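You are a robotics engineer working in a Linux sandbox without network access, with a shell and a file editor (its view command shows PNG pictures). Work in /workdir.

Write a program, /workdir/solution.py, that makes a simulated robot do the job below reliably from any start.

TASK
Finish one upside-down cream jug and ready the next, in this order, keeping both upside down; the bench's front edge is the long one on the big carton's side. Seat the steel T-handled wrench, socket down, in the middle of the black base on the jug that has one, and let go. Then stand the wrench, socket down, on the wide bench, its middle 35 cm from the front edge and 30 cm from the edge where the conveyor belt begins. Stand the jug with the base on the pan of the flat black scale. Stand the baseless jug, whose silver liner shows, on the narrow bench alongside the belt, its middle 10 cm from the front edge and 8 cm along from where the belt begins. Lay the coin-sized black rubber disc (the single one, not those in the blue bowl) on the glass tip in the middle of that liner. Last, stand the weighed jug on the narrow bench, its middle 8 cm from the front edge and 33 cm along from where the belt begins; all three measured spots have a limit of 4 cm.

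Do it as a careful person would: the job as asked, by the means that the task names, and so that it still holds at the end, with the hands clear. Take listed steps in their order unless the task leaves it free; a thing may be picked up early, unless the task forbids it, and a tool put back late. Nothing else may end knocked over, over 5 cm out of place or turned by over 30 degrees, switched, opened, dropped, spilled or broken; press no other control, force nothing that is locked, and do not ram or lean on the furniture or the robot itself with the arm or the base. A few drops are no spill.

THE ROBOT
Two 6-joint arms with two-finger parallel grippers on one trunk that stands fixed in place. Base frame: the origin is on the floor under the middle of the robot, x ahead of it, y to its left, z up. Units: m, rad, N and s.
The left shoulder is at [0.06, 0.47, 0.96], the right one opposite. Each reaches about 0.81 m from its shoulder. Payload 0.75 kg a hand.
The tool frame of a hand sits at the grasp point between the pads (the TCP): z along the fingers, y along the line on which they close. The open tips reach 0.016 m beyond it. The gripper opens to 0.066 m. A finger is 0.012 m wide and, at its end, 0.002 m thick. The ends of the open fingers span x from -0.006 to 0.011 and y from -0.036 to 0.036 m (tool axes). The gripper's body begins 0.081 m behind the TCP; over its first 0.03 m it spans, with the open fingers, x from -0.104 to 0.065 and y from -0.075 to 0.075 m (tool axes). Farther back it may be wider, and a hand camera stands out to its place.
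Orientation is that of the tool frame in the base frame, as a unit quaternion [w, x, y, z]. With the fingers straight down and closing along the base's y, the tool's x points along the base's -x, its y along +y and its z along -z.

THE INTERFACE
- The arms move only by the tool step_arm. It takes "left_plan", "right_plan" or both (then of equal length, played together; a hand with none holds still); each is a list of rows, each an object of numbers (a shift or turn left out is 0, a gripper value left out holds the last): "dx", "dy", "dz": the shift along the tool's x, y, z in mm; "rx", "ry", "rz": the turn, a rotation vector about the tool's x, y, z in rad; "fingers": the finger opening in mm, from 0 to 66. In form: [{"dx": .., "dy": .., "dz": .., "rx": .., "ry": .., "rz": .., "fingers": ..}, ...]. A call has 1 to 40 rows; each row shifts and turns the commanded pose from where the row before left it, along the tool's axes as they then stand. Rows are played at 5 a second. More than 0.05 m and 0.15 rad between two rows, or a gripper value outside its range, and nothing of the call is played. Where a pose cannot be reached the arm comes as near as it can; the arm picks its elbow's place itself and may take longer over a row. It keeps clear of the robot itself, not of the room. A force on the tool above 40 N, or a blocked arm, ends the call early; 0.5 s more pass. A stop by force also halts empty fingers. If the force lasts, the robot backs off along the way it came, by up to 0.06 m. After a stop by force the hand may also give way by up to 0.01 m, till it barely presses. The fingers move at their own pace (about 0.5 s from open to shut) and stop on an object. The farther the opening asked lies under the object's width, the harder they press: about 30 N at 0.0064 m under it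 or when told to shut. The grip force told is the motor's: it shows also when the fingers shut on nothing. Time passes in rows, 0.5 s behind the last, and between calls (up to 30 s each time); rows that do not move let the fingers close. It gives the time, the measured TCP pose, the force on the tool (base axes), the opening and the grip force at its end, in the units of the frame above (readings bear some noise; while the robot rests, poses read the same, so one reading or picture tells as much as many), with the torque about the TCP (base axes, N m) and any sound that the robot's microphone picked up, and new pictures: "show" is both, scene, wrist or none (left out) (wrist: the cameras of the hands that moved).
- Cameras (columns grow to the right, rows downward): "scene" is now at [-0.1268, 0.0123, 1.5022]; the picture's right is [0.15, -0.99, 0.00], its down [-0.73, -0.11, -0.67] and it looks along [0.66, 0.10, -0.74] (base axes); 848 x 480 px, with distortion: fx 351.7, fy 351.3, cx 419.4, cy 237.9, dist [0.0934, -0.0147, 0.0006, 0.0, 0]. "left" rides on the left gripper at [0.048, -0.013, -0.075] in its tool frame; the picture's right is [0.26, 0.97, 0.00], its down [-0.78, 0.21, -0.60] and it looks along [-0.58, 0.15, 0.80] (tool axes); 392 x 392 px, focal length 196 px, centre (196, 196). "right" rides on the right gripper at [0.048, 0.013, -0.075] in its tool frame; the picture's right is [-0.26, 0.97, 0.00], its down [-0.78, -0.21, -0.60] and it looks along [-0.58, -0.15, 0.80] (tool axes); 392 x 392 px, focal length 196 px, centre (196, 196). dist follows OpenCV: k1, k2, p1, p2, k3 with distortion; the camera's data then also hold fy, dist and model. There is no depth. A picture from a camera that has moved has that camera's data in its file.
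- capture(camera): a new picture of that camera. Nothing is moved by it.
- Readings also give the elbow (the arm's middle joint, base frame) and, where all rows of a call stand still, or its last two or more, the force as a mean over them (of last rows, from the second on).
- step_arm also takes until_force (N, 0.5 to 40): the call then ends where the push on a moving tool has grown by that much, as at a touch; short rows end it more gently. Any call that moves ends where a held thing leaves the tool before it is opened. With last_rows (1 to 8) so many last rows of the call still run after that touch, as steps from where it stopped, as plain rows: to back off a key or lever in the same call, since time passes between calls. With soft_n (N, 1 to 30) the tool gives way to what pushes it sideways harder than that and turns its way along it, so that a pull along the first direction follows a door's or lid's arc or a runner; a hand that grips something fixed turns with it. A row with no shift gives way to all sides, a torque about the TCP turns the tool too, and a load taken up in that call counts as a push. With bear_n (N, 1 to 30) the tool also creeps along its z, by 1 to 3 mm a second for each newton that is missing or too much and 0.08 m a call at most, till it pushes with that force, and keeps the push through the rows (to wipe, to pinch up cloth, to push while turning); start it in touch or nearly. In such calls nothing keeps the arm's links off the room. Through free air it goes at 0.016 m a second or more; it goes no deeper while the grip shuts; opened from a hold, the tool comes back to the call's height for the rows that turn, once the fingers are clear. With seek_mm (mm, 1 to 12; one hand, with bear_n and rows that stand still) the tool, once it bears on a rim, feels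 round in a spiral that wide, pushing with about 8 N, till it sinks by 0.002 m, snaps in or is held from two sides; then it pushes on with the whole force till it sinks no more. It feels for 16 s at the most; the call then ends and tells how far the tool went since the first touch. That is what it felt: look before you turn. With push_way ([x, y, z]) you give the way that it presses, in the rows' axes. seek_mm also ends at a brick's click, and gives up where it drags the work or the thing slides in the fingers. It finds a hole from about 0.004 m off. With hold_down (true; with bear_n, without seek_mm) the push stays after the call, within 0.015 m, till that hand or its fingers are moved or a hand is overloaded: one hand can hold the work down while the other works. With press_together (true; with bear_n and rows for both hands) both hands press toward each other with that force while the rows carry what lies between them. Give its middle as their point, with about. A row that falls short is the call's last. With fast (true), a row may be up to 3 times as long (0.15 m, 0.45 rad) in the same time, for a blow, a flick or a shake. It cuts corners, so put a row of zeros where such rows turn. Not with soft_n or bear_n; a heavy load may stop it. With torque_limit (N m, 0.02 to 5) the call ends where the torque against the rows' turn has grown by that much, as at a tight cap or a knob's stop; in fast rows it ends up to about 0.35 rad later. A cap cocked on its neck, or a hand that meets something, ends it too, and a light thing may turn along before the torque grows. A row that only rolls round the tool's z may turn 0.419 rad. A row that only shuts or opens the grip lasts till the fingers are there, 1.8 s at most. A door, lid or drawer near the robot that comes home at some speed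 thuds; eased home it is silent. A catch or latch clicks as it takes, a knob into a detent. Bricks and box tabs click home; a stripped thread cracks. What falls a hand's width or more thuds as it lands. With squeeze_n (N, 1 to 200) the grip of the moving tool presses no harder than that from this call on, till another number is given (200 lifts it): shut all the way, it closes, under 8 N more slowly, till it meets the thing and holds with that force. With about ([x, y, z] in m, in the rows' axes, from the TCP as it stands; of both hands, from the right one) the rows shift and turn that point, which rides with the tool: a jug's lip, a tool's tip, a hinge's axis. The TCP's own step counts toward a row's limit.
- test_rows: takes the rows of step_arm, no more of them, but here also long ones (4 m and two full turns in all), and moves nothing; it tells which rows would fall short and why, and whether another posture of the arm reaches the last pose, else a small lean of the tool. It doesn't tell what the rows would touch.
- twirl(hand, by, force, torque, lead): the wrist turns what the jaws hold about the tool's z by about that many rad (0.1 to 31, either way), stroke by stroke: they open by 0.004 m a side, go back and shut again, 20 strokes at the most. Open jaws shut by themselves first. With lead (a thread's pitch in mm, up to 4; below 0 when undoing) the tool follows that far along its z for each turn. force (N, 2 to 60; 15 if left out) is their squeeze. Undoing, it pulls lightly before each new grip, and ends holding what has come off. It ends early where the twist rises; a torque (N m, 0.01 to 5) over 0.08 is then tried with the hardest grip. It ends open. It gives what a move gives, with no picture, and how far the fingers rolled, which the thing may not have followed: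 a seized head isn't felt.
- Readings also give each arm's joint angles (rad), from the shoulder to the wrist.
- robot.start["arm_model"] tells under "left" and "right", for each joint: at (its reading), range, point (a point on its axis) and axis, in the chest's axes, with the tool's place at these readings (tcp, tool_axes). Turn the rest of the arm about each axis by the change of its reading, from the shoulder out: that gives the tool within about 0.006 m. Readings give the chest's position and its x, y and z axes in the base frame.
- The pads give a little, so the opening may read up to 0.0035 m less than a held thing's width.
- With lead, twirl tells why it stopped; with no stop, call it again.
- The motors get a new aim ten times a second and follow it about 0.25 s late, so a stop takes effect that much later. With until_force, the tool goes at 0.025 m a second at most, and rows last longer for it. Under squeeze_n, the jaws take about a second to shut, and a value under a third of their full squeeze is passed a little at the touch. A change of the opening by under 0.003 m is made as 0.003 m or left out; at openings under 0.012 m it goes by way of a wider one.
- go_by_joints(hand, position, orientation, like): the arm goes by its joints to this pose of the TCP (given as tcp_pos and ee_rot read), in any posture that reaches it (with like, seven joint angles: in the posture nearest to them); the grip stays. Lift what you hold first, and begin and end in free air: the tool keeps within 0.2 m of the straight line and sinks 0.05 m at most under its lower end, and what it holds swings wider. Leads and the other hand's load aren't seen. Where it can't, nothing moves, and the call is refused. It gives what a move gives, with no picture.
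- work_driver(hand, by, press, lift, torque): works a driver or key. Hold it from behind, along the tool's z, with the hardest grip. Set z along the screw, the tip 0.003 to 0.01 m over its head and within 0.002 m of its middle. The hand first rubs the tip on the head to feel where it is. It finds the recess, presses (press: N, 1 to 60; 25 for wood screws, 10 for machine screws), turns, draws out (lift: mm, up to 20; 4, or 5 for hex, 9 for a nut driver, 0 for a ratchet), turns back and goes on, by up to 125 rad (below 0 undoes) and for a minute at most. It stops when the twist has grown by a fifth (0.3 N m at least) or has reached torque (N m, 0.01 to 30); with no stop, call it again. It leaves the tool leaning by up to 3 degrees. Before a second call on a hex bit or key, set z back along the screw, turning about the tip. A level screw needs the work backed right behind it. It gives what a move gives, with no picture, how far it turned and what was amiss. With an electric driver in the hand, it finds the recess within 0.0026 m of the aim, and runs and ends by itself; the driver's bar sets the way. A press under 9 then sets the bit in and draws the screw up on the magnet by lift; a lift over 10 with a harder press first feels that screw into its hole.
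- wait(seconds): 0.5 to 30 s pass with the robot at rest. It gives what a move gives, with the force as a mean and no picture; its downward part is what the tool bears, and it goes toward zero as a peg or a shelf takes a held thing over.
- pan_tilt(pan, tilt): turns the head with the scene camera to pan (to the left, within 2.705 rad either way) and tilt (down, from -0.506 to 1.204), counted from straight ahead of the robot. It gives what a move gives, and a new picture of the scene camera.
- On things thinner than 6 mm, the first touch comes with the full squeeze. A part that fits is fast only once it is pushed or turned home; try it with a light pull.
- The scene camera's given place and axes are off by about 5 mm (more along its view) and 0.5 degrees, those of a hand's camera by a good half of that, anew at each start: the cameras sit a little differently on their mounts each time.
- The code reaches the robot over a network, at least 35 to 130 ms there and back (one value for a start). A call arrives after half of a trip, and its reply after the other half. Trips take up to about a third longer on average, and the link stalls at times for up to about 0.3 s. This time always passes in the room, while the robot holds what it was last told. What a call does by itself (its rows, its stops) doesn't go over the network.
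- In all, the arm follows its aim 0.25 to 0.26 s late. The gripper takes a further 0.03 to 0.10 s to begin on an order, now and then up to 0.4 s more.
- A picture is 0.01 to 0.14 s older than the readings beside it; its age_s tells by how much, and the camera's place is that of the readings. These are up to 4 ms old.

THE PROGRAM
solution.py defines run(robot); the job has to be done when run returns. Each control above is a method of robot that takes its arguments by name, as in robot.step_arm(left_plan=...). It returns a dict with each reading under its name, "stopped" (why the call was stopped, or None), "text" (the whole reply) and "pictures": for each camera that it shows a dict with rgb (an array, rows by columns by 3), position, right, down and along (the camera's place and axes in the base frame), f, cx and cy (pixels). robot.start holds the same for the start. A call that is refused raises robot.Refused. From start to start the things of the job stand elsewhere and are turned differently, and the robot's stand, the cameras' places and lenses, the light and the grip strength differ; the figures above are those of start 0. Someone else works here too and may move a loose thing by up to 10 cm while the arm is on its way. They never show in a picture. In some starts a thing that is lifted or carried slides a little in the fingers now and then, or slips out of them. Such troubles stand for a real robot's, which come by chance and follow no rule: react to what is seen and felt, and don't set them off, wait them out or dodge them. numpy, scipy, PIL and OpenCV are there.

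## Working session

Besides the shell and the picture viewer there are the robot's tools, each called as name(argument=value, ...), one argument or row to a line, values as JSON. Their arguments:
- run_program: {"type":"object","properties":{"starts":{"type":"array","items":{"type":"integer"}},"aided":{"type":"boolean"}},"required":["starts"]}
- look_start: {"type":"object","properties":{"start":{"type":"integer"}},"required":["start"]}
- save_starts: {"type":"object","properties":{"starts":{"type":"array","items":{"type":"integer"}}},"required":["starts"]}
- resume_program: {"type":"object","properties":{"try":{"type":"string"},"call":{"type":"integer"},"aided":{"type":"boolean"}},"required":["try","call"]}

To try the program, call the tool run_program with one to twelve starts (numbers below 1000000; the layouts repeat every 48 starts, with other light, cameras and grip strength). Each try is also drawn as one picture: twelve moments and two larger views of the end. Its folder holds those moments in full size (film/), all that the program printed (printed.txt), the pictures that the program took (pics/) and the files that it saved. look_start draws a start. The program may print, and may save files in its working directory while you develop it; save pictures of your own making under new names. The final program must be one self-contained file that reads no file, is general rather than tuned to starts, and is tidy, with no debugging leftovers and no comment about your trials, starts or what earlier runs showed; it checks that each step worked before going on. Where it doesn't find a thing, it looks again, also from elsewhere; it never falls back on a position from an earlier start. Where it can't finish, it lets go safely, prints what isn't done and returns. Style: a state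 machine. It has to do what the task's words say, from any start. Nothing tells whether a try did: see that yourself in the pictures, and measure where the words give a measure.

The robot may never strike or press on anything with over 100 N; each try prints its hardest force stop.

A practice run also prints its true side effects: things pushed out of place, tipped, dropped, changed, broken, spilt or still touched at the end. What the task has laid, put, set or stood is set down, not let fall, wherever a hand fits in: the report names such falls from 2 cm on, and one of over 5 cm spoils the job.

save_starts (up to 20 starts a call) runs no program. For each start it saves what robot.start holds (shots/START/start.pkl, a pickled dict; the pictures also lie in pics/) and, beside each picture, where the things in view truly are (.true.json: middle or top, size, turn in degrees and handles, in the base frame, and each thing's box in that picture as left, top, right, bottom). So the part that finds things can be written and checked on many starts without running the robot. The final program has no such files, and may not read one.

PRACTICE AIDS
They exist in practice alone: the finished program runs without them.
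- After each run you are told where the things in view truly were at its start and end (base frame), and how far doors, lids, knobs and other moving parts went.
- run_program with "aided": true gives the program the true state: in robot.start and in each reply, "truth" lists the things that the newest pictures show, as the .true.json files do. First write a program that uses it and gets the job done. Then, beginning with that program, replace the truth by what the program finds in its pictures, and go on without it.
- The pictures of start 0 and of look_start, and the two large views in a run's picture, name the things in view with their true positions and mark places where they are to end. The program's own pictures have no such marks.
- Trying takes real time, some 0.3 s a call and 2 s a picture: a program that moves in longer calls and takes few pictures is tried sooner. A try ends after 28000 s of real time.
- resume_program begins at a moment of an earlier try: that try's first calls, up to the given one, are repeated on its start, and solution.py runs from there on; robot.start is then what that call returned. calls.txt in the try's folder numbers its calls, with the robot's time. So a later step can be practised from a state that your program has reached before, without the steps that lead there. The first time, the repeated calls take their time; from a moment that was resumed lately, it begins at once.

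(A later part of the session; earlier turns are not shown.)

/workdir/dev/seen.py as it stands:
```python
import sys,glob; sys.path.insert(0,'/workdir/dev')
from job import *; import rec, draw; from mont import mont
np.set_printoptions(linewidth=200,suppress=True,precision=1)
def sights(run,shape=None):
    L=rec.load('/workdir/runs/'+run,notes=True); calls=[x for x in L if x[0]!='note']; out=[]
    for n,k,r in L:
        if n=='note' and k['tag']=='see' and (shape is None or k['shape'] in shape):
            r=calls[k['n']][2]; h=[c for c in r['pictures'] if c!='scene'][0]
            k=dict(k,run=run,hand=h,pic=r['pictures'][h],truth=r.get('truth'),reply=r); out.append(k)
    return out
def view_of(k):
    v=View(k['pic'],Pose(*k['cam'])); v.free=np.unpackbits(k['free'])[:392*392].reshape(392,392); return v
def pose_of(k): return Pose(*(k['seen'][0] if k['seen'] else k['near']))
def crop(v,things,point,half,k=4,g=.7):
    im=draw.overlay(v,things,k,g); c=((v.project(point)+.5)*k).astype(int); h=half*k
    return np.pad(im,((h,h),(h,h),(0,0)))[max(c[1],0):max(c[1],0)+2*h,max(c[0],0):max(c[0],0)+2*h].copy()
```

```bash
cd /workdir; cat src/p5*.py
```

```text
# ---------------------------------------------------------------- looking and handling

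SHAPES = {"based": BasedJug(), "baseless": BaselessJug(), "stack": Stack(), "wrench": Wrench(), "disc": Disc(),
          "scale": Scale()}
JUG_OF = {"wrench": "based", "disc": "baseless"}
BENCH_HEIGHT = 0.72
GAZES = [(0.0, 0.8), (0.25, 0.7), (-0.25, 0.9)]
LOOKOUTS = [("right", 0.22, -0.3), ("right", 0.2, -0.12), ("right", 0.2, -0.48),
            ("left", 0.25, 0.1), ("left", 0.3, 0.32)]
# For the left hand: x, y, z, yaw and lean of poses that put the fingers before various backgrounds.
BACKDROPS = [(0.38, 0.3, 1.16, -0.5, 0.2), (0.38, 0.5, 1.2, 0.0, 1.05), (0.28, 0.52, 1.15, 0.0, 0.1),
             (0.4, 0.35, 1.16, 0.5, 0.2), (0.38, 0.5, 1.2, -0.4, 0.9), (0.42, 0.25, 1.16, -1.0, 0.4)]
HEAD_SPREAD = [0.02, 0.02, 0.015, 0.005, 0.005, 0.1]
HAND_SPREAD = [0.02, 0.02, 0.015, 0.04, 0.04, 0.06]
CLOSE_SPREAD = [0.006, 0.006, 0.004, 0.012, 0.012, 0.01]


class Cell:
    """The robot at the bench: where the things are, and how they are found, taken and set down.

    Poses are kept as the head's camera finds them; each arm adds its own offset."""

    def __init__(self, robot):
        self.link = Link(robot)
        self.arms = {hand: Arm(self.link, hand) for hand in SIDE}
        self.bench = None
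        self.things = {}           # the poses of those that no hand holds
        self.riding = {}           # the poses, in its frame, of those that were seen to lie on a jug
        self.false_leads = []      # names and poses of things that a hand did not find there
        self.tried_holds = []
        self.fallen = set()        # things that have slipped from a hand and not been set down since
        self.is_flipped = False    # whether the disc lies on its knob

    def holder(self, name):
        return next((arm for arm in self.arms.values() if arm.load and arm.load.name == name), None)

    def on_jug(self, name):
        return name in self.things and self.things[name].p[2] > BENCH_HEIGHT + 0.1

    def is_wedged(self):
        return "disc" in self.riding and length(self.riding["disc"].p[:2]) > WedgedDisc.NEAREST

    def pan(self):
        return self.things["scale"] @ upright(Scale.middle + Scale.top * UP)

    # ---- the head's camera

    def head_views(self):
        """Pictures from one gaze after another, each brought in line with the bench."""
        for pan, tilt in GAZES:
            view = View(self.link.call("pan_tilt", pan=pan, tilt=tilt)["pictures"]["scene"])
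            near = self.bench or upright((0.33, 0.0, BENCH_HEIGHT))
            extent = (0.03, 0.03, 0.0) if self.bench else (0.2, 0.32, 0.0)
            seen = find(view, Bench(), near, extent, [0.02, 0.02, 0.0005, 0.002, 0.002, 0.05])
            if seen:
                self.bench = self.bench or upright(seen.pose.p, seen.pose.yaw())
                view.pose = self.bench @ upright(seen.pose.p, seen.pose.yaw()).inverse() @ view.pose
                yield view

    def unblocked(self, view, name, pose, offset=0.0):
        """The view less the things that may hide the named one at the pose, and less its lookalikes."""
        def distance(key, at):
            return length(at.put(SHAPES[key].top * UP) - view.pose.p)

        others = [(key, at.shifted(offset)) for key, at in self.things.items() if key != name]
        hiding = [(SHAPES[key], at) for key, at in others if at.p[2] + SHAPES[key].top > pose.p[2] + 0.05
                  and (name == "disc" or distance(key, at) < distance(name, pose))]
        leads = [at.shifted(offset) for key, at in self.false_leads if key == name]
        lookalikes = [(SHAPES[name], at) for at in leads if sum(length(at.p - other.p) < 0.02 for other in leads) > 1]
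        return view.without(*hiding, *lookalikes)

    def spot_in(self, view, name, near, extent, swing):
        """The pose of a thing in the head's picture, slid along the line of sight to the height of near."""
        shape, view = SHAPES[name], self.unblocked(view, name, near)
        seen = find(view, shape, near, (*extent, 0), HEAD_SPREAD, swing, 5 if extent[0] > 0.1 else 2)
        if not seen or seen.share < 0.55:
            return None
        middle, eye = seen.pose.put(shape.top / 2 * UP), view.pose.p
        middle = eye + (middle - eye) * (near.p[2] + shape.top / 2 - eye[2]) / (middle[2] - eye[2])
        if any(SHAPES[key].gap(at.local(middle)) < -0.025 for key, at in self.things.items() if key != name):
            return None
        return upright(middle - shape.top / 2 * UP, seen.pose.yaw())

    def spot(self, view, name):
        """Looks where the thing was left, and then all over the bench."""
        places = [(self.things[name], (0.03, 0.03), 0.2)] if name in self.things and not self.on_jug(name) else []
        if name == "wrench" and "based" in self.things:
            places.append((self.things["based"].shifted(BasedJug.SEAT * UP), (0.02, 0.02), np.pi))
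        if name == "based" and "scale" in self.things:
            places.append((self.pan(), (0.04, 0.04), np.pi))
        places.append((self.bench @ upright((0.24, 0.0, 0.0)), (0.24, 0.48 if name == "disc" else 0.56), np.pi))
        for place in places:
            pose = self.spot_in(view, name, *place)
            if pose:
                self.things[name] = pose
                return True
        return False

    def survey(self, *needed):
        """Finds the tall things and the needed ones anew; what the head misses, the hands look for."""
        self.park()
        missing = [name for name in SHAPES if (name in needed or SHAPES[name].top > 0.05)
                   and not self.holder(name) and name not in self.riding]
        for view in self.head_views():
            missing = [name for name in missing if not self.spot(view, name)]
            if not set(missing) & set(needed):
                break
        if not self.bench:
            raise Trouble("the bench is not in sight")
        for name in set(missing) & set(needed):
            self.hunt(name)
        for name, pose in self.riding.items():
            self.things[name] = self.things[JUG_OF[name]] @ pose

    # ---- the hands' cameras

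    def calibrate(self, arm):
        """Measures the camera's mount against the fingers, which show best in a blend of several pictures."""
        pictures, sightings, side = [arm.picture()], [], SIDE[arm.hand]
        stated = arm.read_pose().inverse() @ camera_of(pictures[0])
        for x, y, z, yaw, lean in BACKDROPS:
            self.travel(arm, fingers_down((x, y * side, z), yaw * side, lean))
            newest = arm.picture()
            sightings += [find_fingers([newest, *others], stated, arm.width())
                          for count in range(3) for others in combinations(pictures, count)]
            pictures.append(newest)
            best = max(sightings, key=Sighting.merit)
            if best.share > 0.9:
                break
        if best.share < 0.7:
            raise Trouble(f"the {arm.hand} camera does not show the fingers")
        arm.mount = best.pose.inverse() @ stated

    def vantage(self, arm, tool, point, distance):
        """A pose like the tool's, with the wrist bent the same way, from which the point shows above the fingers."""
        toward, options = unit(np.cross(tool.R[:, 2], (point - arm.shoulder) * [1, 1, 0])), []
        like = arm.solve(tool)
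        for lean, share in grid([0.0, 0.15, 0.3, 0.45], [1.0, 0.85, 0.7]):
            R = turn(lean * toward) @ tool.R
            pose = Pose(point - R @ (arm.mount.p + share * distance * np.array([-0.17, 0.0, 1.0])), R)
            cost = arm.strain(pose, like) + 4 * lean + 8 * (1 - share)
            if cost < 12 and self.room(arm, arm.solve(pose, like)) > 0.015:
                options.append((-cost, pose))
        return leading(options, 1)[0] if options else backed(tool, 0.09)

    def hunt(self, name):
        """Looks for a thing from above, from one place after another."""
        for hand, *place in LOOKOUTS:
            arm = self.arms[hand]
            near = (self.bench @ upright((*place, 0.0))).shifted(arm.offset)
            self.park(but=arm)
            self.travel(arm, self.vantage(arm, fingers_down(near.p, -0.3 * SIDE[hand], 0.15), near.p, 0.46))
            view = self.unblocked(arm.look(), name, near, arm.offset)
            seen = find(view, SHAPES[name], near, (0.15, 0.15, 0), HAND_SPREAD, np.pi, 5)
            if seen and seen.share > 0.55 and (name != "wrench" or seen.count > 100):
                pose = seen.pose if name == "disc" else arm.level(seen.pose)
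                self.things[name] = upright((*(pose.p - arm.offset)[:2], BENCH_HEIGHT), pose.yaw())
                return
        self.false_leads.clear()
        if JUG_OF.get(name) in self.things:    # the next look goes to its jug
            self.things[name] = self.things[JUG_OF[name]].shifted(SHAPES[JUG_OF[name]].SEAT * UP)
        raise Lost(f"the {name} is not to be found")

    def measure(self, arm, name, extent, view=None):
        """The pose of a thing as this hand finds it, up to extent from where it is thought to be.

        What lies on a jug is measured together with that jug."""
        view = self.unblocked(view or arm.look(), name, self.things[name].shifted(arm.offset), arm.offset)
        if arm.load:
            view = view.without((arm.load.shape, arm.tool() @ arm.load.pose))
        if name not in self.riding:
            shape = FlippedDisc() if name == "disc" and self.is_flipped else SHAPES[name]
            return self.locate(arm, name, shape, extent, view)
        shape, swing = (WrenchedJug(self.riding[name]), 0.12) if name == "wrench" else (BaselessJug(), 0.0)
        pose = self.locate(arm, JUG_OF[name], shape, extent, view, swing) @ self.riding[name]
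        self.things[name] = pose.shifted(-arm.offset)
        return pose

    def locate(self, arm, name, shape, extent, view, swing=0.12):
        """Finds an upright thing in a hand's picture and corrects that arm's offset.

        It also corrects the skew where all of the thing shows large: the disc from near, the others from afar,
        and a jug from just above it."""
        near, far, is_disc = self.things[name].shifted(arm.offset), extent > 0.02, name == "disc"
        spread, swaying = np.array(HAND_SPREAD if far else CLOSE_SPREAD), far and not is_disc
        if not isinstance(shape, Jug):
            spread[3:] = np.maximum(spread[3:], [0.07, 0.07, 0.05] if is_disc else [0.04, 0.04, 0.05])
        elif arm.is_laden():
            spread[3:5] = np.maximum(spread[3:5], 0.02)
        extents = (extent, extent, 0.018 if swaying else min(extent, 0.01))
        seen = find(view, shape, near, extents, spread, swing * far, 3 if far else 2, 0.07 * swaying)
        if not seen:
            self.false_leads += [(name, self.things[name])] * (far and is_disc)
            self.is_flipped = self.is_flipped and not is_disc
            if far and not arm.load:    # corrections from another posture may mislead
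                arm.offset, arm.skew = np.zeros(3), np.eye(3)
            raise Trouble(f"the {name} is not where it was")
        if far != is_disc or arm.is_laden():
            pose = arm.level(seen.pose)
        else:
            pose = seen.pose.turned(-seen.pose.tilt(), seen.pose.put(shape.top * UP))
        arm.offset = pose.p - self.things[name].p
        self.things[name] = upright(self.things[name].p, pose.yaw())
        return pose

    def check_load(self, arm, view=None):
        """Makes sure that the hand still holds its load, and measures how that sits in the fingers.

        A load that has swung too far to be levelled keeps its former turn: it rights itself when it is set down."""
        load, tool = arm.load, arm.tool()
        if not arm.holds():
            raise Trouble(f"the {load.name} has slipped from the fingers")
        shape = SHAPES[load.name].gripped(arm.width(), load.pose.R[1])
        seen = find_held(view or arm.look(), shape, tool, tool @ load.pose)
        if seen.share > shape.held_share and seen.count >= 15:
            pose = tool.inverse() @ seen.pose
            is_askew = length((load.hold.tool @ pose).tilt()) > load.hold.play
            arm.load = load._replace(shape=shape, pose=Pose(pose.p, load.pose.R) if is_askew else pose,
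                                     is_askew=is_askew)

    # ---- getting about

    def gaps(self, points, but=None):
        """How near the points come to each of the things, to the jig and to the bench."""
        gaps = [SHAPES[name].room(pose.local(points)).min() for name, pose in self.things.items() if name != but]
        if self.bench:
            gaps.append(Bench().room(self.bench.local(points)).min())
        return np.array([*gaps, points[:, 2].min() - BENCH_HEIGHT + 0.01])

    def clearance(self, points, but=None):
        return self.gaps(points, but).min()

    def room(self, arm, q):
        """The least distance of the arm, its fingers and its load from the things and the bench."""
        tool = arm.tool(q)
        points = [arm.body(q), tool.put(grid([0.004], [-0.04, 0.0, 0.04], [0.016, -0.03]))]
        if arm.load:
            points.append((tool @ arm.load.pose).put(arm.load.shape.skin()))
        return self.clearance(np.vstack(points) - arm.offset)

    def raised(self, arm, q, height, least):
        """Joint angles with the tool lifted to a height, and drawn in by least or as far as the reach needs."""
        tool = arm.tool(q)
        inward = unit((arm.shoulder - tool.p) * [1, 1, 0])
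        for d in np.arange(least, 0.26, 0.02) if height > tool.p[2] else ():
            high = arm.solve(tool.shifted((height - tool.p[2]) * UP + d * inward), q)
            if margin(high) > 0.06 and arm.stretch(high) < (max(0.54, arm.stretch(q) - 0.005) if arm.load else 0.57):
                return high
        return q

    def routes(self, arm, start, end):
        """Lists of joint angles that lead from start to end, the lowest first, each with the room that it may lack."""
        bends_over = bool(start[4] * end[4] < 0)
        for share in (0.85, 0.7, 0.55) if arm.is_overdrawn(start) or (arm.is_laden() and bends_over) else ():
            folded = start if bends_over else arm.folded(start)
            swivelled = np.r_[end[0], folded[1:]]
            drawn_in = swivelled + share * (end - swivelled)
            drawn_in[1] = max(drawn_in[1], start[1])
            drawn_in = arm.oriented(drawn_in, arm.forward(end).R, end)
            straight = [np.r_[swivelled[:3], q[3], 0.0, q[5]] for q in (start, drawn_in)]    # keeps the load level
            yield [start, folded, swivelled, *straight * bends_over, drawn_in, end], 0.018
        first, last = arm.tool(start), arm.tool(end)
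        for inward in (0.0, 0.015, 0.03, 0.045) if arm.load and not arm.is_laden() else ():
            brink = arm.solve(last.shifted(0.6 * (first.p - last.p) * [1, 1, 0]), end)
            if margin(brink) > 0.06:    # the light disc goes no higher than its goal
                yield [start, self.raised(arm, start, (first.p[2] + last.p[2]) / 2, inward), brink, end], 0.008
        low = max(first.p[2], last.p[2]) + 0.03
        heights = [(0, 0), (0, low), (low, low), (0, HIGH), (HIGH, 0), (HIGH, HIGH), (HIGH + 0.08, HIGH + 0.08)]
        for (out, home), inward in product(heights, (0.0, 0.06, 0.12)):
            yield [start, self.raised(arm, start, out, inward), self.raised(arm, end, home, inward), end], 0.0
        for inward in (0.0, 0.03, 0.06):    # by steps, so as to keep to a straight line in a gap between the jugs
            out, home = ([self.raised(arm, q, HIGH - below, inward * (1 - 3 * below)) for below in (0.24, 0.12, 0.0)]
                         for q in (start, end))
            yield [start, *out, *home[::-1], end], 0.0

    def travel(self, arm, goal, then=None, bent_as_now=False):
        """Goes to a pose in free air, over the things if they are in the way, in a posture that suits the next."""
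        start, routes = arm.joints(), []
        end = arm.solve(goal, arm.posture(then or goal, start if arm.load or bent_as_now else None))
        if margin(end) < 0.01:
            raise Trouble(f"the {arm.hand} arm cannot reach {np.round(goal.p, 2)}")
        for stops, allowed in self.routes(arm, start, end):
            path = [start] + [q for a, b in zip(stops, stops[1:]) if a is not b
                              for q in arm.swung(a, b, 0.16 if arm.load else 0.25)]
            rooms, places = np.array([self.room(arm, q) for q in path]), np.array([arm.tool(q).p for q in path])
            from_ends = [rooms[k] - 0.004 + 0.15 * length(places - places[k]) for k in (0, -1)]
            routes.append(((np.minimum(np.minimum(*from_ends), 0.035) - rooms).max(), len(routes), path[1:]))
            if routes[-1][0] <= allowed:
                break
        lack, _, path = min(routes)
        if lack > 0.02:
            raise Trouble(f"the {arm.hand} arm has no free way")
        arm.swing(path, fingers=WIDE_OPEN if not arm.load and rooms[0] > 0.01 else None)

    def park(self, but=None):
        for arm in self.arms.values():
            rest = fingers_down((0.28, 0.52 * SIDE[arm.hand], 1.15), 0.0, 0.1)
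            if arm.load:
                rest = Pose(rest.p, turn(wrap(-bearing(-arm.tool().R[:, 0])) * UP) @ arm.tool().R)
            if arm is not but and length(arm.tool().p - rest.p) > 0.04:
                self.travel(arm, rest)

    # ---- taking and setting down

    def choose(self, name, goals, holds=None):
        """The arm, hold and goal that suit best, or None. The goals come as (pose, cost)."""
        pose, options = self.things[name], []
        for arm in self.arms.values():
            tried = [hold.tool for *who, hold in self.tried_holds if who == [arm, name]]
            for hold in holds or HOLDS[name]:
                tool = pose.shifted(arm.offset) @ hold.tool
                _, sloping, leaning = tool.R[2] - hold.tool.R[2]
                cost = hold.cost + arm.strain(tool) + 15 * abs(sloping) + 8 * max(leaning, 0)
                if cost < 14:
                    cost += 0.3 * arm.strain(backed(tool, 0.07)) + self.lifting_cost(arm, tool, name, hold)
                if cost < 14:
                    cost += 0.5 * min(sum(length(turn_of(other.R.T @ hold.tool.R)) < 0.3 for other in tried), 4) ** 2
                    options.append((cost + self.crowding(arm, tool, name), arm, hold))
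        best, choice = 28.0, None
        for cost, arm, hold in sorted(options, key=lambda option: option[0]):
            taken = arm.solve(pose.shifted(arm.offset) @ hold.tool)
            for goal, extra in goals:
                if cost + extra < best:
                    tool = goal.shifted(arm.offset) @ hold.tool
                    total = cost + extra + self.placing_cost(arm, tool, name, taken, best - cost - extra)
                    if total < best:
                        best, choice = total, (arm, hold, goal)
        return choice

    def lifting_cost(self, arm, tool, name, hold):
        """From the bench, a load has to be lifted by the shoulder, which is too weak with the wrist far out.

        From a jug, the wrench should be carried near enough for the hand to reach the bench under it."""
        cost, q = 0.3 * arm.strain(tool.shifted(0.04 * UP)), arm.solve(tool)
        if name == "wrench" and self.on_jug(name):
            carried = arm.tool(arm.folded(q)) @ hold.tool.inverse()
            cost += 60 * max(length((carried.p - arm.shoulder)[:2]) - 0.62, 0)
        elif name != "disc":
            beyond = arm.wrist_reach(q) - LIFTING_REACH
            cost += 100 * max(beyond + 0.03, 0) + 500 * max(beyond, 0)
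        return cost

    def placing_cost(self, arm, tool, name, before, enough=np.inf):
        """How hard it is to set a thing down with the tool at this pose, coming from the joint angles before."""
        q = arm.posture(tool, before)
        cost = arm.strain(tool, q) + 0.3 * arm.strain(tool.shifted(0.04 * UP), q)
        if cost >= enough:
            return cost
        cost += 0.3 * arm.strain(backed(tool, 0.06), q) + OVERTURN * (q[4] * before[4] < 0)
        return cost + self.crowding(arm, tool, name)

    def crowding(self, arm, tool, name):
        """The cost of coming near the other things, at this pose or on the way in and out."""
        postures = [q for q in (arm.solve(tool), arm.solve(backed(tool, 0.06))) if q is not None]
        gaps = self.gaps(np.vstack([arm.body(q) for q in postures]) - arm.offset, name)
        return np.inf if gaps.min() < 0.006 else np.interp(gaps, [0.006, 0.018, 0.035], [6.5, 1.7, 0.0]).sum()

    def approach(self, arm, name, hold):
        """Brings the open fingers round a thing; gives its pose.

        The wrist stays bent the same way, since offset and skew hold only for that posture."""
        shape, pose = SHAPES[name], self.things[name].shifted(arm.offset)
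        self.tried_holds.append((arm, name, hold))
        self.park(but=arm)
        distance = 0.27 if isinstance(shape, Jug) else 0.22
        self.travel(arm, self.vantage(arm, pose @ hold.tool, pose.put(shape.top * UP), distance), then=pose @ hold.tool)
        pose = self.measure(arm, name, 0.04)
        self.travel(arm, backed(pose @ hold.tool, 0.06), then=pose @ hold.tool, bent_as_now=True)
        pose = self.measure(arm, name, 0.012)
        arm.move(backed(pose @ hold.tool, 0.04), fingers=hold.opening)
        if name == "disc":
            return self.straddle_disc(arm, hold)
        arm.settle(backed(pose @ hold.tool, 0.04), 0.003)
        arm.move(backed(pose @ hold.tool, 0.008), speed=0.05)
        arm.settle(pose @ hold.tool, 0.002)
        arm.relax()
        return pose

    def take(self, arm, name, hold):
        pose = self.approach(arm, name, hold)
        held = arm.tool().inverse() @ pose
        width = arm.grip(0.0, hold.force)
        if name == "wrench" and width > hold.widths[1]:    # only the fingers' tips have got it
            arm.grip(hold.opening)
            arm.settle(backed(arm.tool(), -0.012), 0.002)
            arm.relax()
            width = arm.grip(0.0, hold.force)
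        if not hold.widths[0] <= width <= hold.widths[1]:
            raise Trouble(f"the fingers did not shut on the {name} as they should")
        held = held.shifted((hold.tool.inverse().p - held.p) * LEFT + (name == "disc") * 0.0012 * held.R[:, 2])
        arm.load = Load(name, SHAPES[name], hold, held, pose, width, arm.sag.copy())
        self.things.pop(name)
        self.riding.pop(name, None)
        self.fallen.discard(name)

    def straddle_disc(self, arm, hold):
        """Stands the open fingers' tips beside the disc, on what it lies on; gives the disc's pose."""
        view = arm.look()
        pose = self.measure(arm, "disc", 0.008, view)
        view.pose = arm.tool() @ arm.mount
        if not self.is_wedged() and SHAPES["disc"].shows_hole(view, pose) != self.is_flipped:
            self.is_flipped = not self.is_flipped
            raise Trouble("the disc lies the other way up")
        for press in (0.008, 0.009, 0.01, 0.011):
            arm.move((pose @ hold.tool).shifted(0.012 * UP), speed=0.04)
            arm.move((pose @ hold.tool).shifted(0.005 * UP), speed=0.03)
            arm.send([arm.aim.shifted(-press * UP)])
            arm.relax()
            pose = self.measure(arm, "disc", 0.006)
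            back, aside, deep = (pose @ hold.tool).local(arm.tool().p)
            if -0.003 < back < 0.002 and abs(aside) < 0.0025 and deep > -0.0008:
                break
        return pose

    def holding(self, arm, pose):
        """The tool's pose that puts the load at the given one."""
        return pose @ arm.load.pose.inverse()

    def lift(self, arm, height):
        origin = arm.load.origin
        arm.rise(height)
        self.check_load(arm)
        lack = origin.p[2] + height - (arm.tool() @ arm.load.pose).p[2]
        if isinstance(arm.load.shape, Jug):
            arm.move(self.holding(arm, upright(origin.p + height * UP, origin.yaw())), speed=0.05)
        elif lack > 0.006:
            arm.rise(lack)
        if (arm.tool() @ arm.load.pose).p[2] < origin.p[2] + 0.3 * height:
            self.set_down(arm, height)
            raise Trouble(f"the {arm.hand} arm cannot lift in this posture")

    def lift_clear(self, arm):
        """Lifts the load off what it may touch."""
        skin = (arm.tool() @ arm.load.pose).put(arm.load.shape.skin())
        if self.clearance(skin - arm.offset) < 0.014:
            with suppress(Trouble):
                arm.rise(0.028)

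    def carry(self, arm, goal):
        """Takes the load to its goal and sets it down: a jug low over the bench, the others over what is in the way."""
        goal = goal.shifted(arm.offset)
        if isinstance(arm.load.shape, Jug):
            self.glide(arm, goal, max(goal.p[2], arm.load.origin.p[2]) + 0.02)
        else:
            self.travel(arm, self.holding(arm, goal.shifted(0.04 * UP)), then=self.holding(arm, goal))
        for height in (0.02, 0.012):
            self.check_load(arm)
            arm.move(self.holding(arm, goal.shifted(height * UP)), speed=0.04)
        self.set_down(arm, 0.04)

    def glide(self, arm, goal, height):
        """Carries the load upright and in a straight line, at the given level of its foot."""
        start = arm.tool() @ arm.load.pose
        yaw, by = start.yaw(), wrap(goal.yaw() - start.yaw())
        way = [upright((*(start.p + (goal.p - start.p) * s)[:2], height), yaw + by * s) for s in np.arange(1, 6) / 5]
        arm.move(*[self.holding(arm, pose) for pose in way], speed=0.08)

    def set_down(self, arm, most):
        if not arm.touch_down(0.008 if isinstance(arm.load.shape, Jug) else 0.005, most):
            raise Trouble(f"nothing is under the {arm.load.name}")
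        self.release(arm)

    def unload(self, arm):
        """Notes the load as standing on what is under it: its jug, the scale or the bench."""
        name, pose = arm.load.name, (arm.tool() @ arm.load.pose).shifted(-arm.offset)
        foot = np.r_[pose.p[:2], BENCH_HEIGHT]
        if name in JUG_OF and length((foot - self.things[JUG_OF[name]].p)[:2]) < Jug.RIM:
            foot[2] += SHAPES[JUG_OF[name]].SEAT
        elif "scale" in self.things and SHAPES["scale"].room(self.things["scale"].local(foot)) < 0:
            foot[2] += Scale.top
        self.things[name] = upright(foot, pose.yaw())
        arm.load, arm.sag = None, arm.load.sag

    def release(self, arm):
        opening = arm.load.hold.opening + arm.load.hold.parting
        self.unload(arm)
        self.withdraw(arm, opening)

    def withdraw(self, arm, opening):
        """Opens the fingers and draws them back the way they came."""
        tool = arm.tool()
        arm.relax()
        arm.grip(opening)
        arm.move(backed(tool, 0.02), speed=0.04)
        with suppress(Trouble):
            arm.move(backed(tool, 0.06))
```

```bash
cd /workdir; cat src/p2*.py; cat src/p4*.py; diff <(cat solution_run050.py) dev/job.py | wc -l
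```

```text
# ---------------------------------------------------------------- seeing

def camera_of(picture):
    u, _, vt = np.linalg.svd(np.array([picture["right"], picture["down"], picture["along"]], float).T)
    return Pose(np.array(picture["position"], float), u @ vt)


class View:
    """A picture with its camera, whose axes are the picture's right, its down and the line of sight."""

    def __init__(self, picture, pose=None):
        self.pose = pose or camera_of(picture)
        self.focal = np.array([picture["f"], picture.get("fy", picture["f"])], float)
        self.centre = np.array([picture["cx"], picture["cy"]], float) - 0.5
        self.distortion = np.array(picture.get("dist", np.zeros(5)), float)
        self.rgb = picture["rgb"]
        self.image = np.log(cv2.GaussianBlur(picture["rgb"].astype(np.float32), (0, 0), 0.7) + 12)
        soft = cv2.GaussianBlur(self.image, (0, 0), 1.1)
        self.slopes = [cv2.Sobel(soft, cv2.CV_32F, *way, scale=0.125) for way in ((1, 0), (0, 1))]
        self.free = np.pad(np.ones(np.subtract(self.image.shape[:2], 6), np.uint8), 3)

    def project(self, points):
        q = self.pose.local(points)
        depth = np.maximum(q[..., 2], 1e-3)
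        x, y = q[..., 0] / depth, q[..., 1] / depth
        if self.distortion.any():
            k1, k2, p1, p2, k3 = self.distortion
            r2 = np.minimum(x * x + y * y, 3.0)
            g = 1 + r2 * (k1 + r2 * (k2 + r2 * k3))
            x, y = x * g + 2 * p1 * x * y + p2 * (r2 + 2 * x * x), y * g + p1 * (r2 + 2 * y * y) + 2 * p2 * x * y
        return np.stack([x, y], -1) * self.focal + self.centre

    def sample(self, image, pixels):
        flat = np.clip(pixels, -1e4, 1e4).astype(np.float32).reshape(-1, 2)
        side = int(np.sqrt(len(flat))) + 1
        sheet = np.pad(flat, ((0, side * side - len(flat)), (0, 0))).reshape(side, side, 2)
        values = cv2.remap(image, sheet, None, cv2.INTER_LINEAR).reshape((-1,) + image.shape[2:])
        return values[:len(flat)].reshape(pixels.shape[:-1] + image.shape[2:])

    def sees(self, pixels):
        return self.sample(self.free, pixels) > 0

    def colours(self, points):
        """Logarithms of red, green and blue at those of the points that are in view."""
        pixels = self.project(points)
        return self.sample(self.image, pixels)[self.sees(pixels)]

    def colour(self, points):
        values = self.colours(points)
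        return np.median(values, 0) if len(values) else np.full(3, np.nan)

    def hide(self, points):
        """Takes the hull of the points out of the part of the picture that is looked at."""
        points = points[self.pose.local(points)[:, 2] > 0.004]
        if len(points) > 2:
            hull = cv2.convexHull(np.clip(self.project(points), -3000, 3000).round().astype(np.int32))
            cv2.fillPoly(self.free, [hull], 0)
            cv2.polylines(self.free, [hull], True, 0, 4)

    def without(self, *things):
        """This view less what the given (shape, pose) pairs cover."""
        view = copy(self)
        view.free = self.free.copy()
        for shape, pose in things:
            for points in shape.hulls(pose.local(self.pose.p)):
                view.hide(pose.put(points))
        return view

    def within(self, points):
        """This view less all but the hull of the points."""
        view = self.without()
        view.hide(points)
        view.free = self.free - view.free
        return view

    def lay(self, rows, pose):
        """Pixels of an outline, and its outward normals in the picture."""
        points = pose.put(rows[:, :3])
        pixels = self.project(points)
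        along = self.project(points + 1e-4 * rows[:, 3:6] @ pose.R.T) - pixels
        outward = self.project(points + 1e-4 * rows[:, 6:9] @ pose.R.T) - pixels
        normals = unit(along[:, ::-1] * [1, -1])
        return pixels, normals * np.where((normals * outward).sum(1) < 0, -1, 1)[:, None]

    def match(self, rows, pose, shifts):
        """For each shift of the pose, a score for the outline's points lying on slopes of their kind."""
        normals = self.lay(rows, pose)[1]
        pixels = self.project(pose.put(rows[:, :3]) + shifts[:, None])
        right, down = (self.sample(slope, pixels) for slope in self.slopes)
        across = step_of(right * normals[:, :1] + down * normals[:, 1:], rows[:, 9:])
        along = step_of(right * normals[:, 1:] - down * normals[:, :1], rows[:, 9:])
        return ((np.clip((across - np.abs(along)) / 0.04, -0.3, 1) - 0.25) * self.sees(pixels)).sum(1)

    def edges(self, pixels, normals, contrast, reach):
        """How far along each normal the best edge of its kind lies, and how much it is to be trusted."""
        steps = np.arange(-reach - 1, reach + 1.01, 0.5)
        at = pixels[:, None] + normals[:, None] * steps[:, None]
        values, seen = self.sample(self.image, at), self.sees(at)
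        slope = step_of(values[:, 2:] - values[:, :-2], contrast[:, None]) * (seen[:, 2:] & seen[:, :-2])
        before, here, after, offsets = slope[:, :-2], slope[:, 1:-1], slope[:, 2:], steps[2:-2]
        peaks = np.where((here >= after) & (here > before) & seen[:, 4:] & seen[:, :-4], np.maximum(here, 0), 0)
        best = np.argmax(np.sqrt(peaks) * (1 - 0.5 * (offsets / reach) ** 2), 1)
        a, b, c, peak = (part[np.arange(len(pixels)), best] for part in (before, here, after, peaks))
        between = np.clip(0.25 * (a - c) / np.minimum(a - 2 * b + c, -1e-6), -0.5, 0.5)
        return offsets[best] + between, np.clip(peak / 0.04 - 0.5, 0, 1) * self.sees(pixels)


def step_of(change, contrast):
    """The size of a change of colour, counted with its sign where a kind of contrast is expected."""
    signed, size = np.einsum("...i,...i", change, contrast), np.sqrt(np.einsum("...i,...i", change, change))
    return np.where(contrast.any(-1), signed, 0.5 * size)


class Sighting(NamedTuple):
    pose: Pose
    share: float    # of the outline in view that lies on edges
    count: int      # points of the outline that lie on edges

    def merit(self):
        """Points on edges count for a sighting, the other points in view against it."""
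        return self.count * (1.6 - 0.6 / max(self.share, 0.01))

    def or_better(self, *others):
        """This sighting, unless one of the others is clearly better."""
        best = max(others, key=Sighting.merit)
        return best if best.merit() > self.merit() + max(0.08 * self.merit(), 2) else self


def leading(scored, count):
    return [item for _, item in sorted(scored, key=lambda pair: -pair[0])[:count]]


def fit(view, shape, pose, spread, expected=None, reaches=(6, 4, 2.5, 2, 1.5)):
    """Moves the pose till the outline lies on the picture's edges.

    spread: how far it may lie from the expected pose, as shifts of the shape's top and as turns."""
    expected, spread, top = expected or pose, np.array(spread, float), shape.top * UP
    for reach in reaches:
        rows = shape.outline(pose.local(view.pose.p))
        pixels, normals = view.lay(rows, pose)
        offsets, trust = view.edges(pixels, normals, rows[:, 9:], reach)
        targets = pixels + normals * offsets[:, None]
        for _ in range(3):
            points, pivot = pose.put(rows[:, :3]), pose.put(top)
            pixels = view.project(points)
            miss = ((targets - pixels) * normals).sum(1)
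            pull = np.stack([((view.project(points + 1e-5 * e) - pixels) * normals).sum(1) * 1e5 for e in np.eye(3)], 1)
            J = np.hstack([pull, np.cross(points - pivot, pull)]) * spread
            weight = trust / (1 + (miss / max(0.5, reach / 4)) ** 2)
            off = np.r_[pivot - expected.put(top), turn_of(pose.R @ expected.R.T)] / spread
            step = spread * np.linalg.solve(J.T @ (J * weight[:, None]) + np.eye(6), J.T @ (weight * miss) - off)
            pose = pose.turned(step[3:], pivot).shifted(step[:3])
    count = int(((trust > 0.5) & (np.abs(miss) < 0.9)).sum())
    return Sighting(pose, count / max(view.sees(pixels).sum(), 1), count)


def search(view, shape, near, extent, turns, most):
    """The poses that suit the picture best: up to extent (x, y, z) from near, and turned only if that shows."""
    step = max(2.5 * length(near.put(shape.top * UP) - view.pose.p) / view.focal[0], min(extent[0], 0.04) / 18)
    tiles = np.ceil(np.array(extent[:2]) / 0.04).astype(int)
    half = np.r_[extent[:2] / tiles, extent[2]]
    counts = (half / [step, step, 2 * step] + 0.5).astype(int)
    shifts = grid(*[np.arange(-n, n + 1) * h / max(n, 1) for h, n in zip(half, counts)])
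    rough = []
    for middle in grid(*[h * np.arange(1 - n, n, 2) for h, n in zip(half, (*tiles, 1))]):
        pose = near.shifted(middle)
        scores = view.match(shape.outline(pose.local(view.pose.p), turning_part=False), pose, shifts)
        rough.append((scores.max(), pose, scores))
    found, is_round = [], len(shape.round_outline(AHEAD + UP)) > 0
    for best, pose, scores in sorted(rough, key=lambda tile: -tile[0])[:2 * most if is_round else None]:
        good = np.argsort(-scores)[:12 if is_round else None]
        for angle in turns:
            turned = pose @ upright(np.zeros(3), angle)
            rows = shape.outline(turned.local(view.pose.p), round_part=False)
            total = scores[good] + view.match(rows, turned, shifts[good])
            found.append((total.max() - 20 * min(abs(angle), 0.12), turned.shifted(shifts[good[total.argmax()]])))
    poses = []
    for pose in leading(found, None):
        if len(poses) < most and all(length(pose.p - other.p) > 3 * step or abs(wrap(pose.yaw() - other.yaw())) > 0.5
                                     for other in poses):
            poses.append(pose)
    return poses


def find(view, shape, near, extent, spread, swing=0.12, most=3, sway=0.0):
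    """The best sighting up to extent from near, turned by up to swing and tilted by up to sway; or None."""
    swing, found = min(swing, shape.symmetry / 2), []
    turns = np.linspace(-swing, swing, 2 * int(swing / (0.04 if swing < 0.5 else 0.09)) + 1)
    for tilt in grid([0, -sway, sway], [0, -sway, sway], [0])[:9 if sway else 1]:
        for pose in search(view, shape, near.turned(tilt, near.put(shape.top * UP)), np.array(extent), turns, most):
            seen = fit(view, shape, pose, spread, Pose(np.r_[pose.p[:2], near.p[2]], pose.R))
            if (seen.share >= shape.least_share and seen.count >= shape.least_count
                    and (extent[0] < 0.02 or shape.has_colour(view, seen.pose))):
                found.append(seen)
        if any(seen.share > 0.8 for seen in found):
            break
    return max(found, key=Sighting.merit, default=None)


def refit(view, shape, seen, guesses, shifts, spread, reaches):
    """The sighting, or a clearly better one that starts from a shifted guess, or from a turn about its axis."""
    tried = []
    for pose in guesses:
        scores = view.match(shape.outline(pose.local(view.pose.p), turning_part=False), pose, shifts)
        tried.append((scores.max(), pose.shifted(shifts[scores.argmax()])))
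    seen = seen.or_better(*[fit(view, shape, pose, spread, reaches=reaches) for pose in leading(tried, 8)])
    spun = [seen.pose @ upright(np.zeros(3), by) for by in np.linspace(-0.24, 0.24, 8)] if shape.symmetry else []
    return seen.or_better(seen, *[fit(view, shape, pose, spread, reaches=(3, 2, 1.5)) for pose in spun])


def find_held(view, shape, tool, last):
    """The best sighting of a thing that may have slid or swung between the pads since its last pose."""
    is_disc = isinstance(shape, Disc)
    spread = [0.0015] * 3 + [0.03] * 3 if is_disc else [0.004] * 3 + [0.06, 0.06, 0.015]
    unmoved, best = fit(view, shape, last, [1e-6] * 6, reaches=(1.5,)), fit(view, shape, last, spread)
    if best.share < 0.8:
        shifts = grid(np.linspace(-1, 1, 21), [-0.13, 0, 0.13], np.linspace(-0.4, 1, 12)) * shape.slide @ tool.R.T
        level = unit(np.cross(tool.R[:, 1], UP))
        guesses = [last.turned(by * tool.R[:, 1] + roll * level, last.p if is_disc else tool.p)
                   for by, roll in grid(shape.swings, np.linspace(-0.12, 0.12, 5))]
        best = refit(view, shape, best, guesses, shifts, spread, (3, 2, 1.5) if is_disc else (6, 4, 2.5, 2, 1.5))
    return unmoved.or_better(best)


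def find_resting(view, shape, seat):
    """The best sighting of a thing that lies in its seat, or beside it and leaning."""
    spread, reaches = [0.003, 0.003, 0.003, 0.06, 0.06, 0.04], (3, 2.5, 2, 1.5)
    best = fit(view, shape, seat, spread, reaches=reaches)
    shifts = grid(*[np.linspace(-0.012, 0.012, 17)] * 2, [0.0, 0.004, 0.008])
    if best.share < 0.88:
        best = refit(view, shape.in_seat(), best, [seat @ pose for pose in shape.leans()], shifts, spread, reaches)
    if best.share < 0.75:
        far = refit(view, shape, best, [seat @ pose for pose in shape.strays()], shifts - 0.004 * UP, spread, reaches)
        best = far if far.share > shape.least_share + 0.1 else best
    return best._replace(pose=seat @ shape.rested(seat.inverse() @ best.pose, seat.local(view.pose.p)))


def find_wedged(view, seat):
    """The sighting of the disc where it has slid far from its seat toward the jug's wall, or None."""
    shape, spread, reaches = WedgedDisc(), [0.003, 0.003, 0.002, 0.2, 0.2, 0.01], (3, 2.5, 2, 1.5)
    opening = view.within(seat.put(circle(Jug.BORE - 0.004, Jug.top - BaselessJug.SEAT, 40, ANY)[:, :3]))
    guesses = [seat @ pose for pose in shape.strays() if unit((seat @ pose).local(view.pose.p))[2] > 0.4]
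    shifts = grid(*[np.linspace(-0.005, 0.005, 7)] * 2, [0.0])
    seen = refit(opening, shape, Sighting(seat, 0.0, 0), guesses, shifts, spread, reaches)
    return seen if seen.share > 0.75 and seen.count > 15 and shape.has_colour(view, seen.pose) else None


def find_fingers(pictures, stated, opening):
    """How the dark fingers lie if their hand's camera sits as stated, from the brightest pixels of its pictures."""
    view = View(dict(pictures[0], rgb=np.max([picture["rgb"] for picture in pictures], 0)), stated)
    fingers, home = Fingers(opening), upright(np.zeros(3))
    rows, shifts = fingers.turning_outline(None), grid(*[np.arange(-10, 11) / 1000] * 3)
    rows = rows[rows[:, 2] > 0.0]
    grey, normals = cv2.GaussianBlur(view.image.mean(2), (0, 0), 1.3), view.lay(rows, home)[1]
    pixels = view.project(rows[:, :3] + shifts[:, None])
    outside = np.minimum(view.sample(grey, pixels + 2 * normals), view.sample(grey, pixels + 6 * normals))
    rough = home.shifted(shifts[(outside - view.sample(grey, pixels - 2 * normals)).sum(1).argmax()])
    return fit(view, fingers, rough, [0.003] * 3 + [0.005] * 3, home, reaches=(3, 2.5, 2))


# ---------------------------------------------------------------- ways of holding the things

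class Hold(NamedTuple):
    tool: Pose       # in the thing's frame
    opening: float   # of the fingers on the way in
    widths: tuple    # least and most that they may read when shut on it
    cost: float
    force: float = 200.0
    play: float = np.pi    # how far the thing may swing in it and still be handled well
    parting: float = 0.0   # how much wider the fingers open on the way out


class Load(NamedTuple):
    name: str
    shape: Shape
    hold: Hold
    pose: Pose       # in the tool's frame
    origin: Pose     # where it was taken
    width: float     # of the fingers on it
    sag: np.ndarray  # of the arm without it
    is_askew: bool = False


def backed(tool, distance):
    return tool.shifted(-distance * tool.R[:, 2])


def pinch(point, yaw, lean, x=0.004):
    """Fingers down with their tips at the point: the tips' middle, or the place x on them."""
    tool = fingers_down(point, yaw, lean)
    return tool.shifted(-tool.R @ [x, 0.0, 0.016])


def wrench_holds():
    """On the rod: from above at its middle, rolled aside only where a neighbour is in the way,
    or next to the socket and nearly level, so that it does not swing round."""
    middle = Wrench.ROD_HEIGHT * UP
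    for yaw in (0.0, np.pi):
        for lean, roll in grid([0.25, 0.35, 0.5], [0.0, -0.3, 0.3, -0.45, 0.45]):
            tool = fingers_down(middle, yaw, lean).turned(roll * AHEAD, middle)
            cost = 2 * abs(lean - 0.35) + (6 + 3 * abs(roll)) * bool(roll)
            yield Hold(tool.shifted(-tool.R @ [0.002, 0.0, -0.005]), 0.03, (0.004, 0.012), cost)
        for side, slant, lean in grid([1, -1], np.linspace(-0.45, 0.45, 7), [1.15, 1.25, 1.35]):
            rod, z = heading(yaw), fingers_down(np.zeros(3), yaw + side * np.pi / 2 + slant, lean).R[:, 2]
            y = unit(np.cross(rod, z))
            tool = Pose(middle + 0.055 * rod + 0.008 * z, np.column_stack([np.cross(y, z), y, z]))
            yield Hold(tool, 0.04, (0.002, 0.0085), 2 + 2 * abs(slant) + 25 * (1.35 - lean), play=0.2, parting=0.018)


def rim_holds(radius, depth, azimuths, opening, widths):
    """Across a ring or a wall, the fingers leaning along it."""
    for azimuth, side, lean in grid(azimuths, [1, -1], [0.0, 0.15, 0.3, 0.45, 0.6]):
        tool = pinch(radius * heading(azimuth) + depth * UP, azimuth + side * np.pi / 2, lean)
        yield Hold(tool, opening, widths, 10 * (lean - 0.1) ** 2)


def disc_holds():
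    """Lightly across its rim, for the rubber gives, with the tips' lower corners beside its middle."""
    for yaw, lean in grid(ALL_ROUND, [0.1, 0.2, 0.3, 0.45, 0.6, 0.75]):
        yield Hold(pinch(np.zeros(3), yaw, lean, 0.008), 0.042, (0.019, 0.031), 12 * (lean - 0.22) ** 2, 4.0, 0.24)


def steep_holds():
    """On the disc that lies on its knob, leaning so far that the hand can turn it on edge."""
    for yaw, lean in grid(ALL_ROUND, [0.65, 0.75, 0.85]):
        yield Hold(backed(pinch(np.zeros(3), yaw, lean, 0.006), -0.002), 0.042, (0.019, 0.031), 8 * (0.85 - lean), 4.0)


def gap_holds(lying):
    """On the disc beside the liner, at a pose in the jug's frame: closing along the wall, and clear of its rim."""
    corners = grid([-0.014, 0.0155], [-0.036, 0.036], [-0.019])    # of the fingers, level with that rim
    for yaw, lean, roll in grid([0.0, np.pi], np.linspace(-0.3, 0.5, 9), [0.0, -0.12, 0.12, -0.24, 0.24]):
        tool = pinch(np.zeros(3), yaw, lean).turned(roll * AHEAD, np.zeros(3))
        room = Jug.BORE - length((lying @ tool).put(corners)[:, :2]).max()
        if room > -0.003:
            yield Hold(tool, 0.039, (0.015, 0.031), 500 * max(0.006 - room, 0) + 12 * abs(roll), 4.0, 0.0)


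HOLDS = {
    "wrench": list(wrench_holds()),
    "based": list(rim_holds(0.048, BasedJug.SEAT + 0.003, [np.pi / 4 + k * np.pi / 2 + d for k in range(4)
                                                             for d in (-0.3, 0.0, 0.3)], 0.044, (0.017, 0.027))),
    "baseless": list(rim_holds(0.074, Jug.top - 0.03, np.arange(1, 16) * np.pi / 8, 0.036, (0.0012, 0.008))),
    "disc": list(disc_holds()),
}
282
```

```bash
cd /workdir; cat /tmp/wd2.py; cat dev/stub.py; cat dev/exp_resume.py; nproc
```

```text
import sys; sys.path.insert(0,'/workdir/dev')
from seen import *
import pickle,time,job
R=pickle.load(open('/tmp/wd.pkl','rb')); ims=[]
for k in sights('059_start153',['WedgedDisc','Disc']):
    if k['how'] in('wedged','rest'): R.insert(0,dict(k,t=rec.thing(k['truth'],'rubber tip guard')))
last=[None]; r0=job.refit
def refit(*a): last[0]=r0(*a); return last[0]
job.refit=refit
for k in R:
    v=view_of(k); seat=Pose(*k['near']); sh=WedgedDisc(); t0=time.time()
    ok=job.find_wedged(v,seat) is not None; s=last[0]
    d=s.pose.p-seat.p; T=k['t'] and (np.array(k['t']['centre'])-seat.p)*1000
    gap=(k['t'] and length(T[:2])>35 and abs(T[2])<40) or not k['t']
    if ok or s.share>.72 or gap:
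        print(k['run'][:3],k['n'],'OK' if ok else '--','gap' if gap else 'NO ',f'{s.share:.2f}/{s.count}',sh.has_colour(v,s.pose),(d*1000).round(),np.degrees(length(s.pose.tilt())).round(),'err',k['t'] and (d*1000-T).round())
        if k['run'][:3] in('059','054'):
          im=cv2.resize(draw.overlay(v,[(sh,s.pose)],2)[:560,110:670],(280,280)); cv2.putText(im,f"{k['run'][:3]} {k['n']} {ok}",(2,270),0,.6,(0,255,255),2); ims.append(im)
ims=ims[:15]+[np.zeros_like(ims[0])]*(15-len(ims[:15]))
cv2.imwrite('view/a.png',np.vstack([np.hstack(ims[i:i+5]) for i in (0,5,10)]))
import sys, os, time, traceback
sys.path.insert(0,'/workdir/dev')
import importlib, job, rec, draw
import numpy as np, cv2
from job import *
def instrument(R):
    np.set_printoptions(linewidth=200,suppress=True,precision=1)
    os.makedirs('ov',exist_ok=True)
    NAMES={'FlippedDisc':'rubber tip guard','BasedJug':'based vacuum jug','BaselessJug':'baseless vacuum jug','WrenchedJug':'based vacuum jug','Wrench':'socket wrench','Disc':'rubber tip guard'}
    depth=[0]; cnt=[0]; STATE=[""]
    def log(tag,view,shape,seen,near):
        n=type(shape).__name__; hand=view.rgb.shape[1]<500
        print(f'  #{R.n} {tag} {"H" if hand else "S"} {n}', 'NONE near' if not seen else f'{seen.share:.2f}/{seen.count}',(seen.pose if seen else near).p*1000,'' if not seen else f'yaw {np.degrees(seen.pose.yaw()):.1f} tilt {np.degrees(seen.pose.tilt()[:2])} d {(seen.pose.put(shape.top*UP)-near.put(shape.top*UP))*1000}')
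        if hand and n!='Fingers':
            R.note('see',n=R.n,how=tag,shape=n,cam=tuple(view.pose),free=np.packbits(view.free),near=tuple(near),seen=seen and (tuple(seen.pose),seen.share,seen.count),state=STATE[0])
        if n!='Bench' or not seen:
            cnt[0]+=1; cv2.imwrite(f'ov/{R.n:03d}_{cnt[0]:03d}_{n}.jpg',draw.overlay(view,[(shape,seen.pose if seen else near)],2))
    f0,fit0=job.find,job.fit
    def find(view,shape,near,*a,**k):
        depth[0]+=1; s=f0(view,shape,near,*a,**k); depth[0]-=1; log('find',view,shape,s,near); return s
    def fit(view,shape,pose,*a,**k):
        s=fit0(view,shape,pose,*a,**k)
        if not depth[0] and len(k.get('reaches',()))!=8: log('fit',view,shape,s,pose)
        return s
    fh0=job.find_held
    def find_held(view,shape,tool,last):
        depth[0]+=1; s=fh0(view,shape,tool,last); depth[0]-=1; log('held',view,shape,s,last); return s
    fr0=job.find_resting
    def find_resting(view,shape,seat):
        depth[0]+=1; s=fr0(view,shape,seat); depth[0]-=1; log('rest',view,shape,s,seat); return s
    fw0=job.find_wedged
    def find_wedged(view,seat):
        depth[0]+=1; s=fw0(view,seat); depth[0]-=1; log('wedged',view,WedgedDisc(),s,seat); return s
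    job.find_wedged=find_wedged
    job.find,job.fit,job.find_held,job.find_resting=find,fit,find_held,find_resting
    def axis(t): return upright(t['centre'],np.radians(t['yaw'])).put(np.array([-.025,0,-.121]))
    def true_miss(name,under):
        try:
            a=rec.thing(R.truth,NAMES[type(SHAPES[name]).__name__]); b=rec.thing(R.truth,NAMES[type(SHAPES[under]).__name__])
            d=np.array(a['centre'])-axis(b); d[2]=a['centre'][2]-a['size'][2]/2-b['foot_top_z'][0]-SHAPES[under].SEAT
            return f"true {d*1000} t{a['tilt']} dyaw {wrap(a['yaw']-b['yaw']-45,90)}"
        except Exception as e: return 'true ?'

    def truth(only=None):
        out=[]
        for t in R.truth or []:
            if t['name'] in (NAMES.values() if only is None else [NAMES[type(SHAPES[only]).__name__]]) and 'centre' in t and t['centre'][0]<.8: out.append(f"{t['name'][:8]} {np.array(t['centre'])*1000} y{t['yaw']:.0f} t{t['tilt']} z{t['foot_top_z'][0]}")
        return '; '.join(out)
    def trace(cls,name,show=None):
        f=getattr(cls,name)
        def g(self,*a,**k):
            t=time.process_time(); n=R.n
            if show is None: STATE[0]=name; print(f'#{R.n} {name} t={R.last.get("clock")}',truth() if name in Job.STEPS else '')
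            r=f(self,*a,**k)
            if show: print(f'  #{n}-{R.n} {name}',show(self,a,r),f'cpu {time.process_time()-t:.1f}')
            return r
        setattr(cls,name,g)
    for s in list(Job.STEPS)+['let_go']: trace(Job,s)
    def choice(s,a,r):
        if not r: return None
        arm,h,g=r; T=s.things[a[0]]@h.tool
        return f'{arm.hand} z {T.R[:,2].round(2).tolist()} p {T.p*1000} q {np.degrees(arm.solve(T))} dyaw {np.degrees(wrap(g.yaw()-s.things[a[0]].yaw())):.0f} q {np.degrees(arm.solve(g@h.tool))}'
    trace(Cell,'choose',choice)
    trace(Job,'compare',lambda s,a,r:f'est {r[0].R@r[1].p*1000} {np.degrees(turn_of(r[1].R))} '+true_miss(a[0].load.name,JUG_OF[a[0].load.name]))
    trace(Job,'is_seated',lambda s,a,r:f'{r} '+true_miss(a[0],JUG_OF[a[0]]))
    trace(Arm,'inch',lambda s,a,r:f'{a[0]*1000} lead {(s.friction(s.joints())[0]-s.lag())*1000}')
    trace(Cell,'straddle_disc',lambda s,a,r:f'{(r@a[1].tool).local(a[0].tool().p)*1000}')
    ff0=job.find_fingers
    def find_fingers(p,*a):
        depth[0]+=1; s=ff0(p,*a); depth[0]-=1; print(f'  #{R.n} fingers {len(p)} {s.share:.2f} {s.pose.p*1000}'); return s
    job.find_fingers=find_fingers
    call0=Arm.call
    def call(s,n,**k):
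        try: return call0(s,n,**k)
        except Trouble as t: print(f'  #{R.n} STOP stretch {s.stretch(s.joints()):.3f}',str(t)[:150]); raise
    Arm.call=call
    trace(Cell,'take',lambda s,a,r:f'w {a[0].width()*1000:.1f} off {a[0].offset*1000} skew {np.degrees(turn_of(a[0].skew))} held-nominal {(a[2].tool@a[0].load.pose).put(a[2].tool.p)*1000-a[2].tool.p*1000}')
    trace(Cell,'check_load',lambda s,a,r:f'w {a[0].width()*1000:.1f} '+truth(a[0].load.name))
    trace(Arm,'touch_down',lambda s,a,r:f'{r} lag {(s.read_pose().p-s.aim.p)*1000} F {s.read("wrist_force")}')
    trace(Arm,'by_joints',lambda s,a,r:f'{np.degrees(a[0])} {np.degrees(s.joints())} t {R.last["clock"]}')
    trace(Cell,'calibrate',lambda s,a,r:a[0].mount.p*1000)
def run(robot):
    sys.stdout=open('out.txt','w',buffering=1)
    import shutil; shutil.copy('/workdir/dev/job.py','job.py')
    R=rec.Rec(robot); instrument(R)
    try: job.run(R)
    except Exception: traceback.print_exc(file=sys.stdout)
    print('calls',R.n,'clock',R.last.get('clock'))
    sys.stdout=sys.__stdout__
    print(''.join(l for l in open('out.txt') if l[0] not in ' #')[-700:])
import sys; sys.path.insert(0,'/workdir/dev')
import numpy as np, rec, job, stub, traceback
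from job import *
STATE='lay_disc'
def run(robot):
    sys.stdout=open('out.txt','w',buffering=1)
    import shutil; shutil.copy('/workdir/dev/job.py','job.py')
    R=rec.Rec(robot); stub.instrument(R); J=Job(R); rec.restore(J,job)
    for a in J.arms.values(): a.reset()
    J.weighed=True; J.stand_weighed=lambda:'done'; job.MOST_TRIES=5; J.give_up=lambda:None
    J.prepare=lambda:STATE
    try: J.run()
    except Exception: traceback.print_exc(file=sys.stdout)
    sys.stdout=sys.__stdout__
    print(''.join(l for l in open('out.txt') if l[0] not in ' #')[-700:])
2
```

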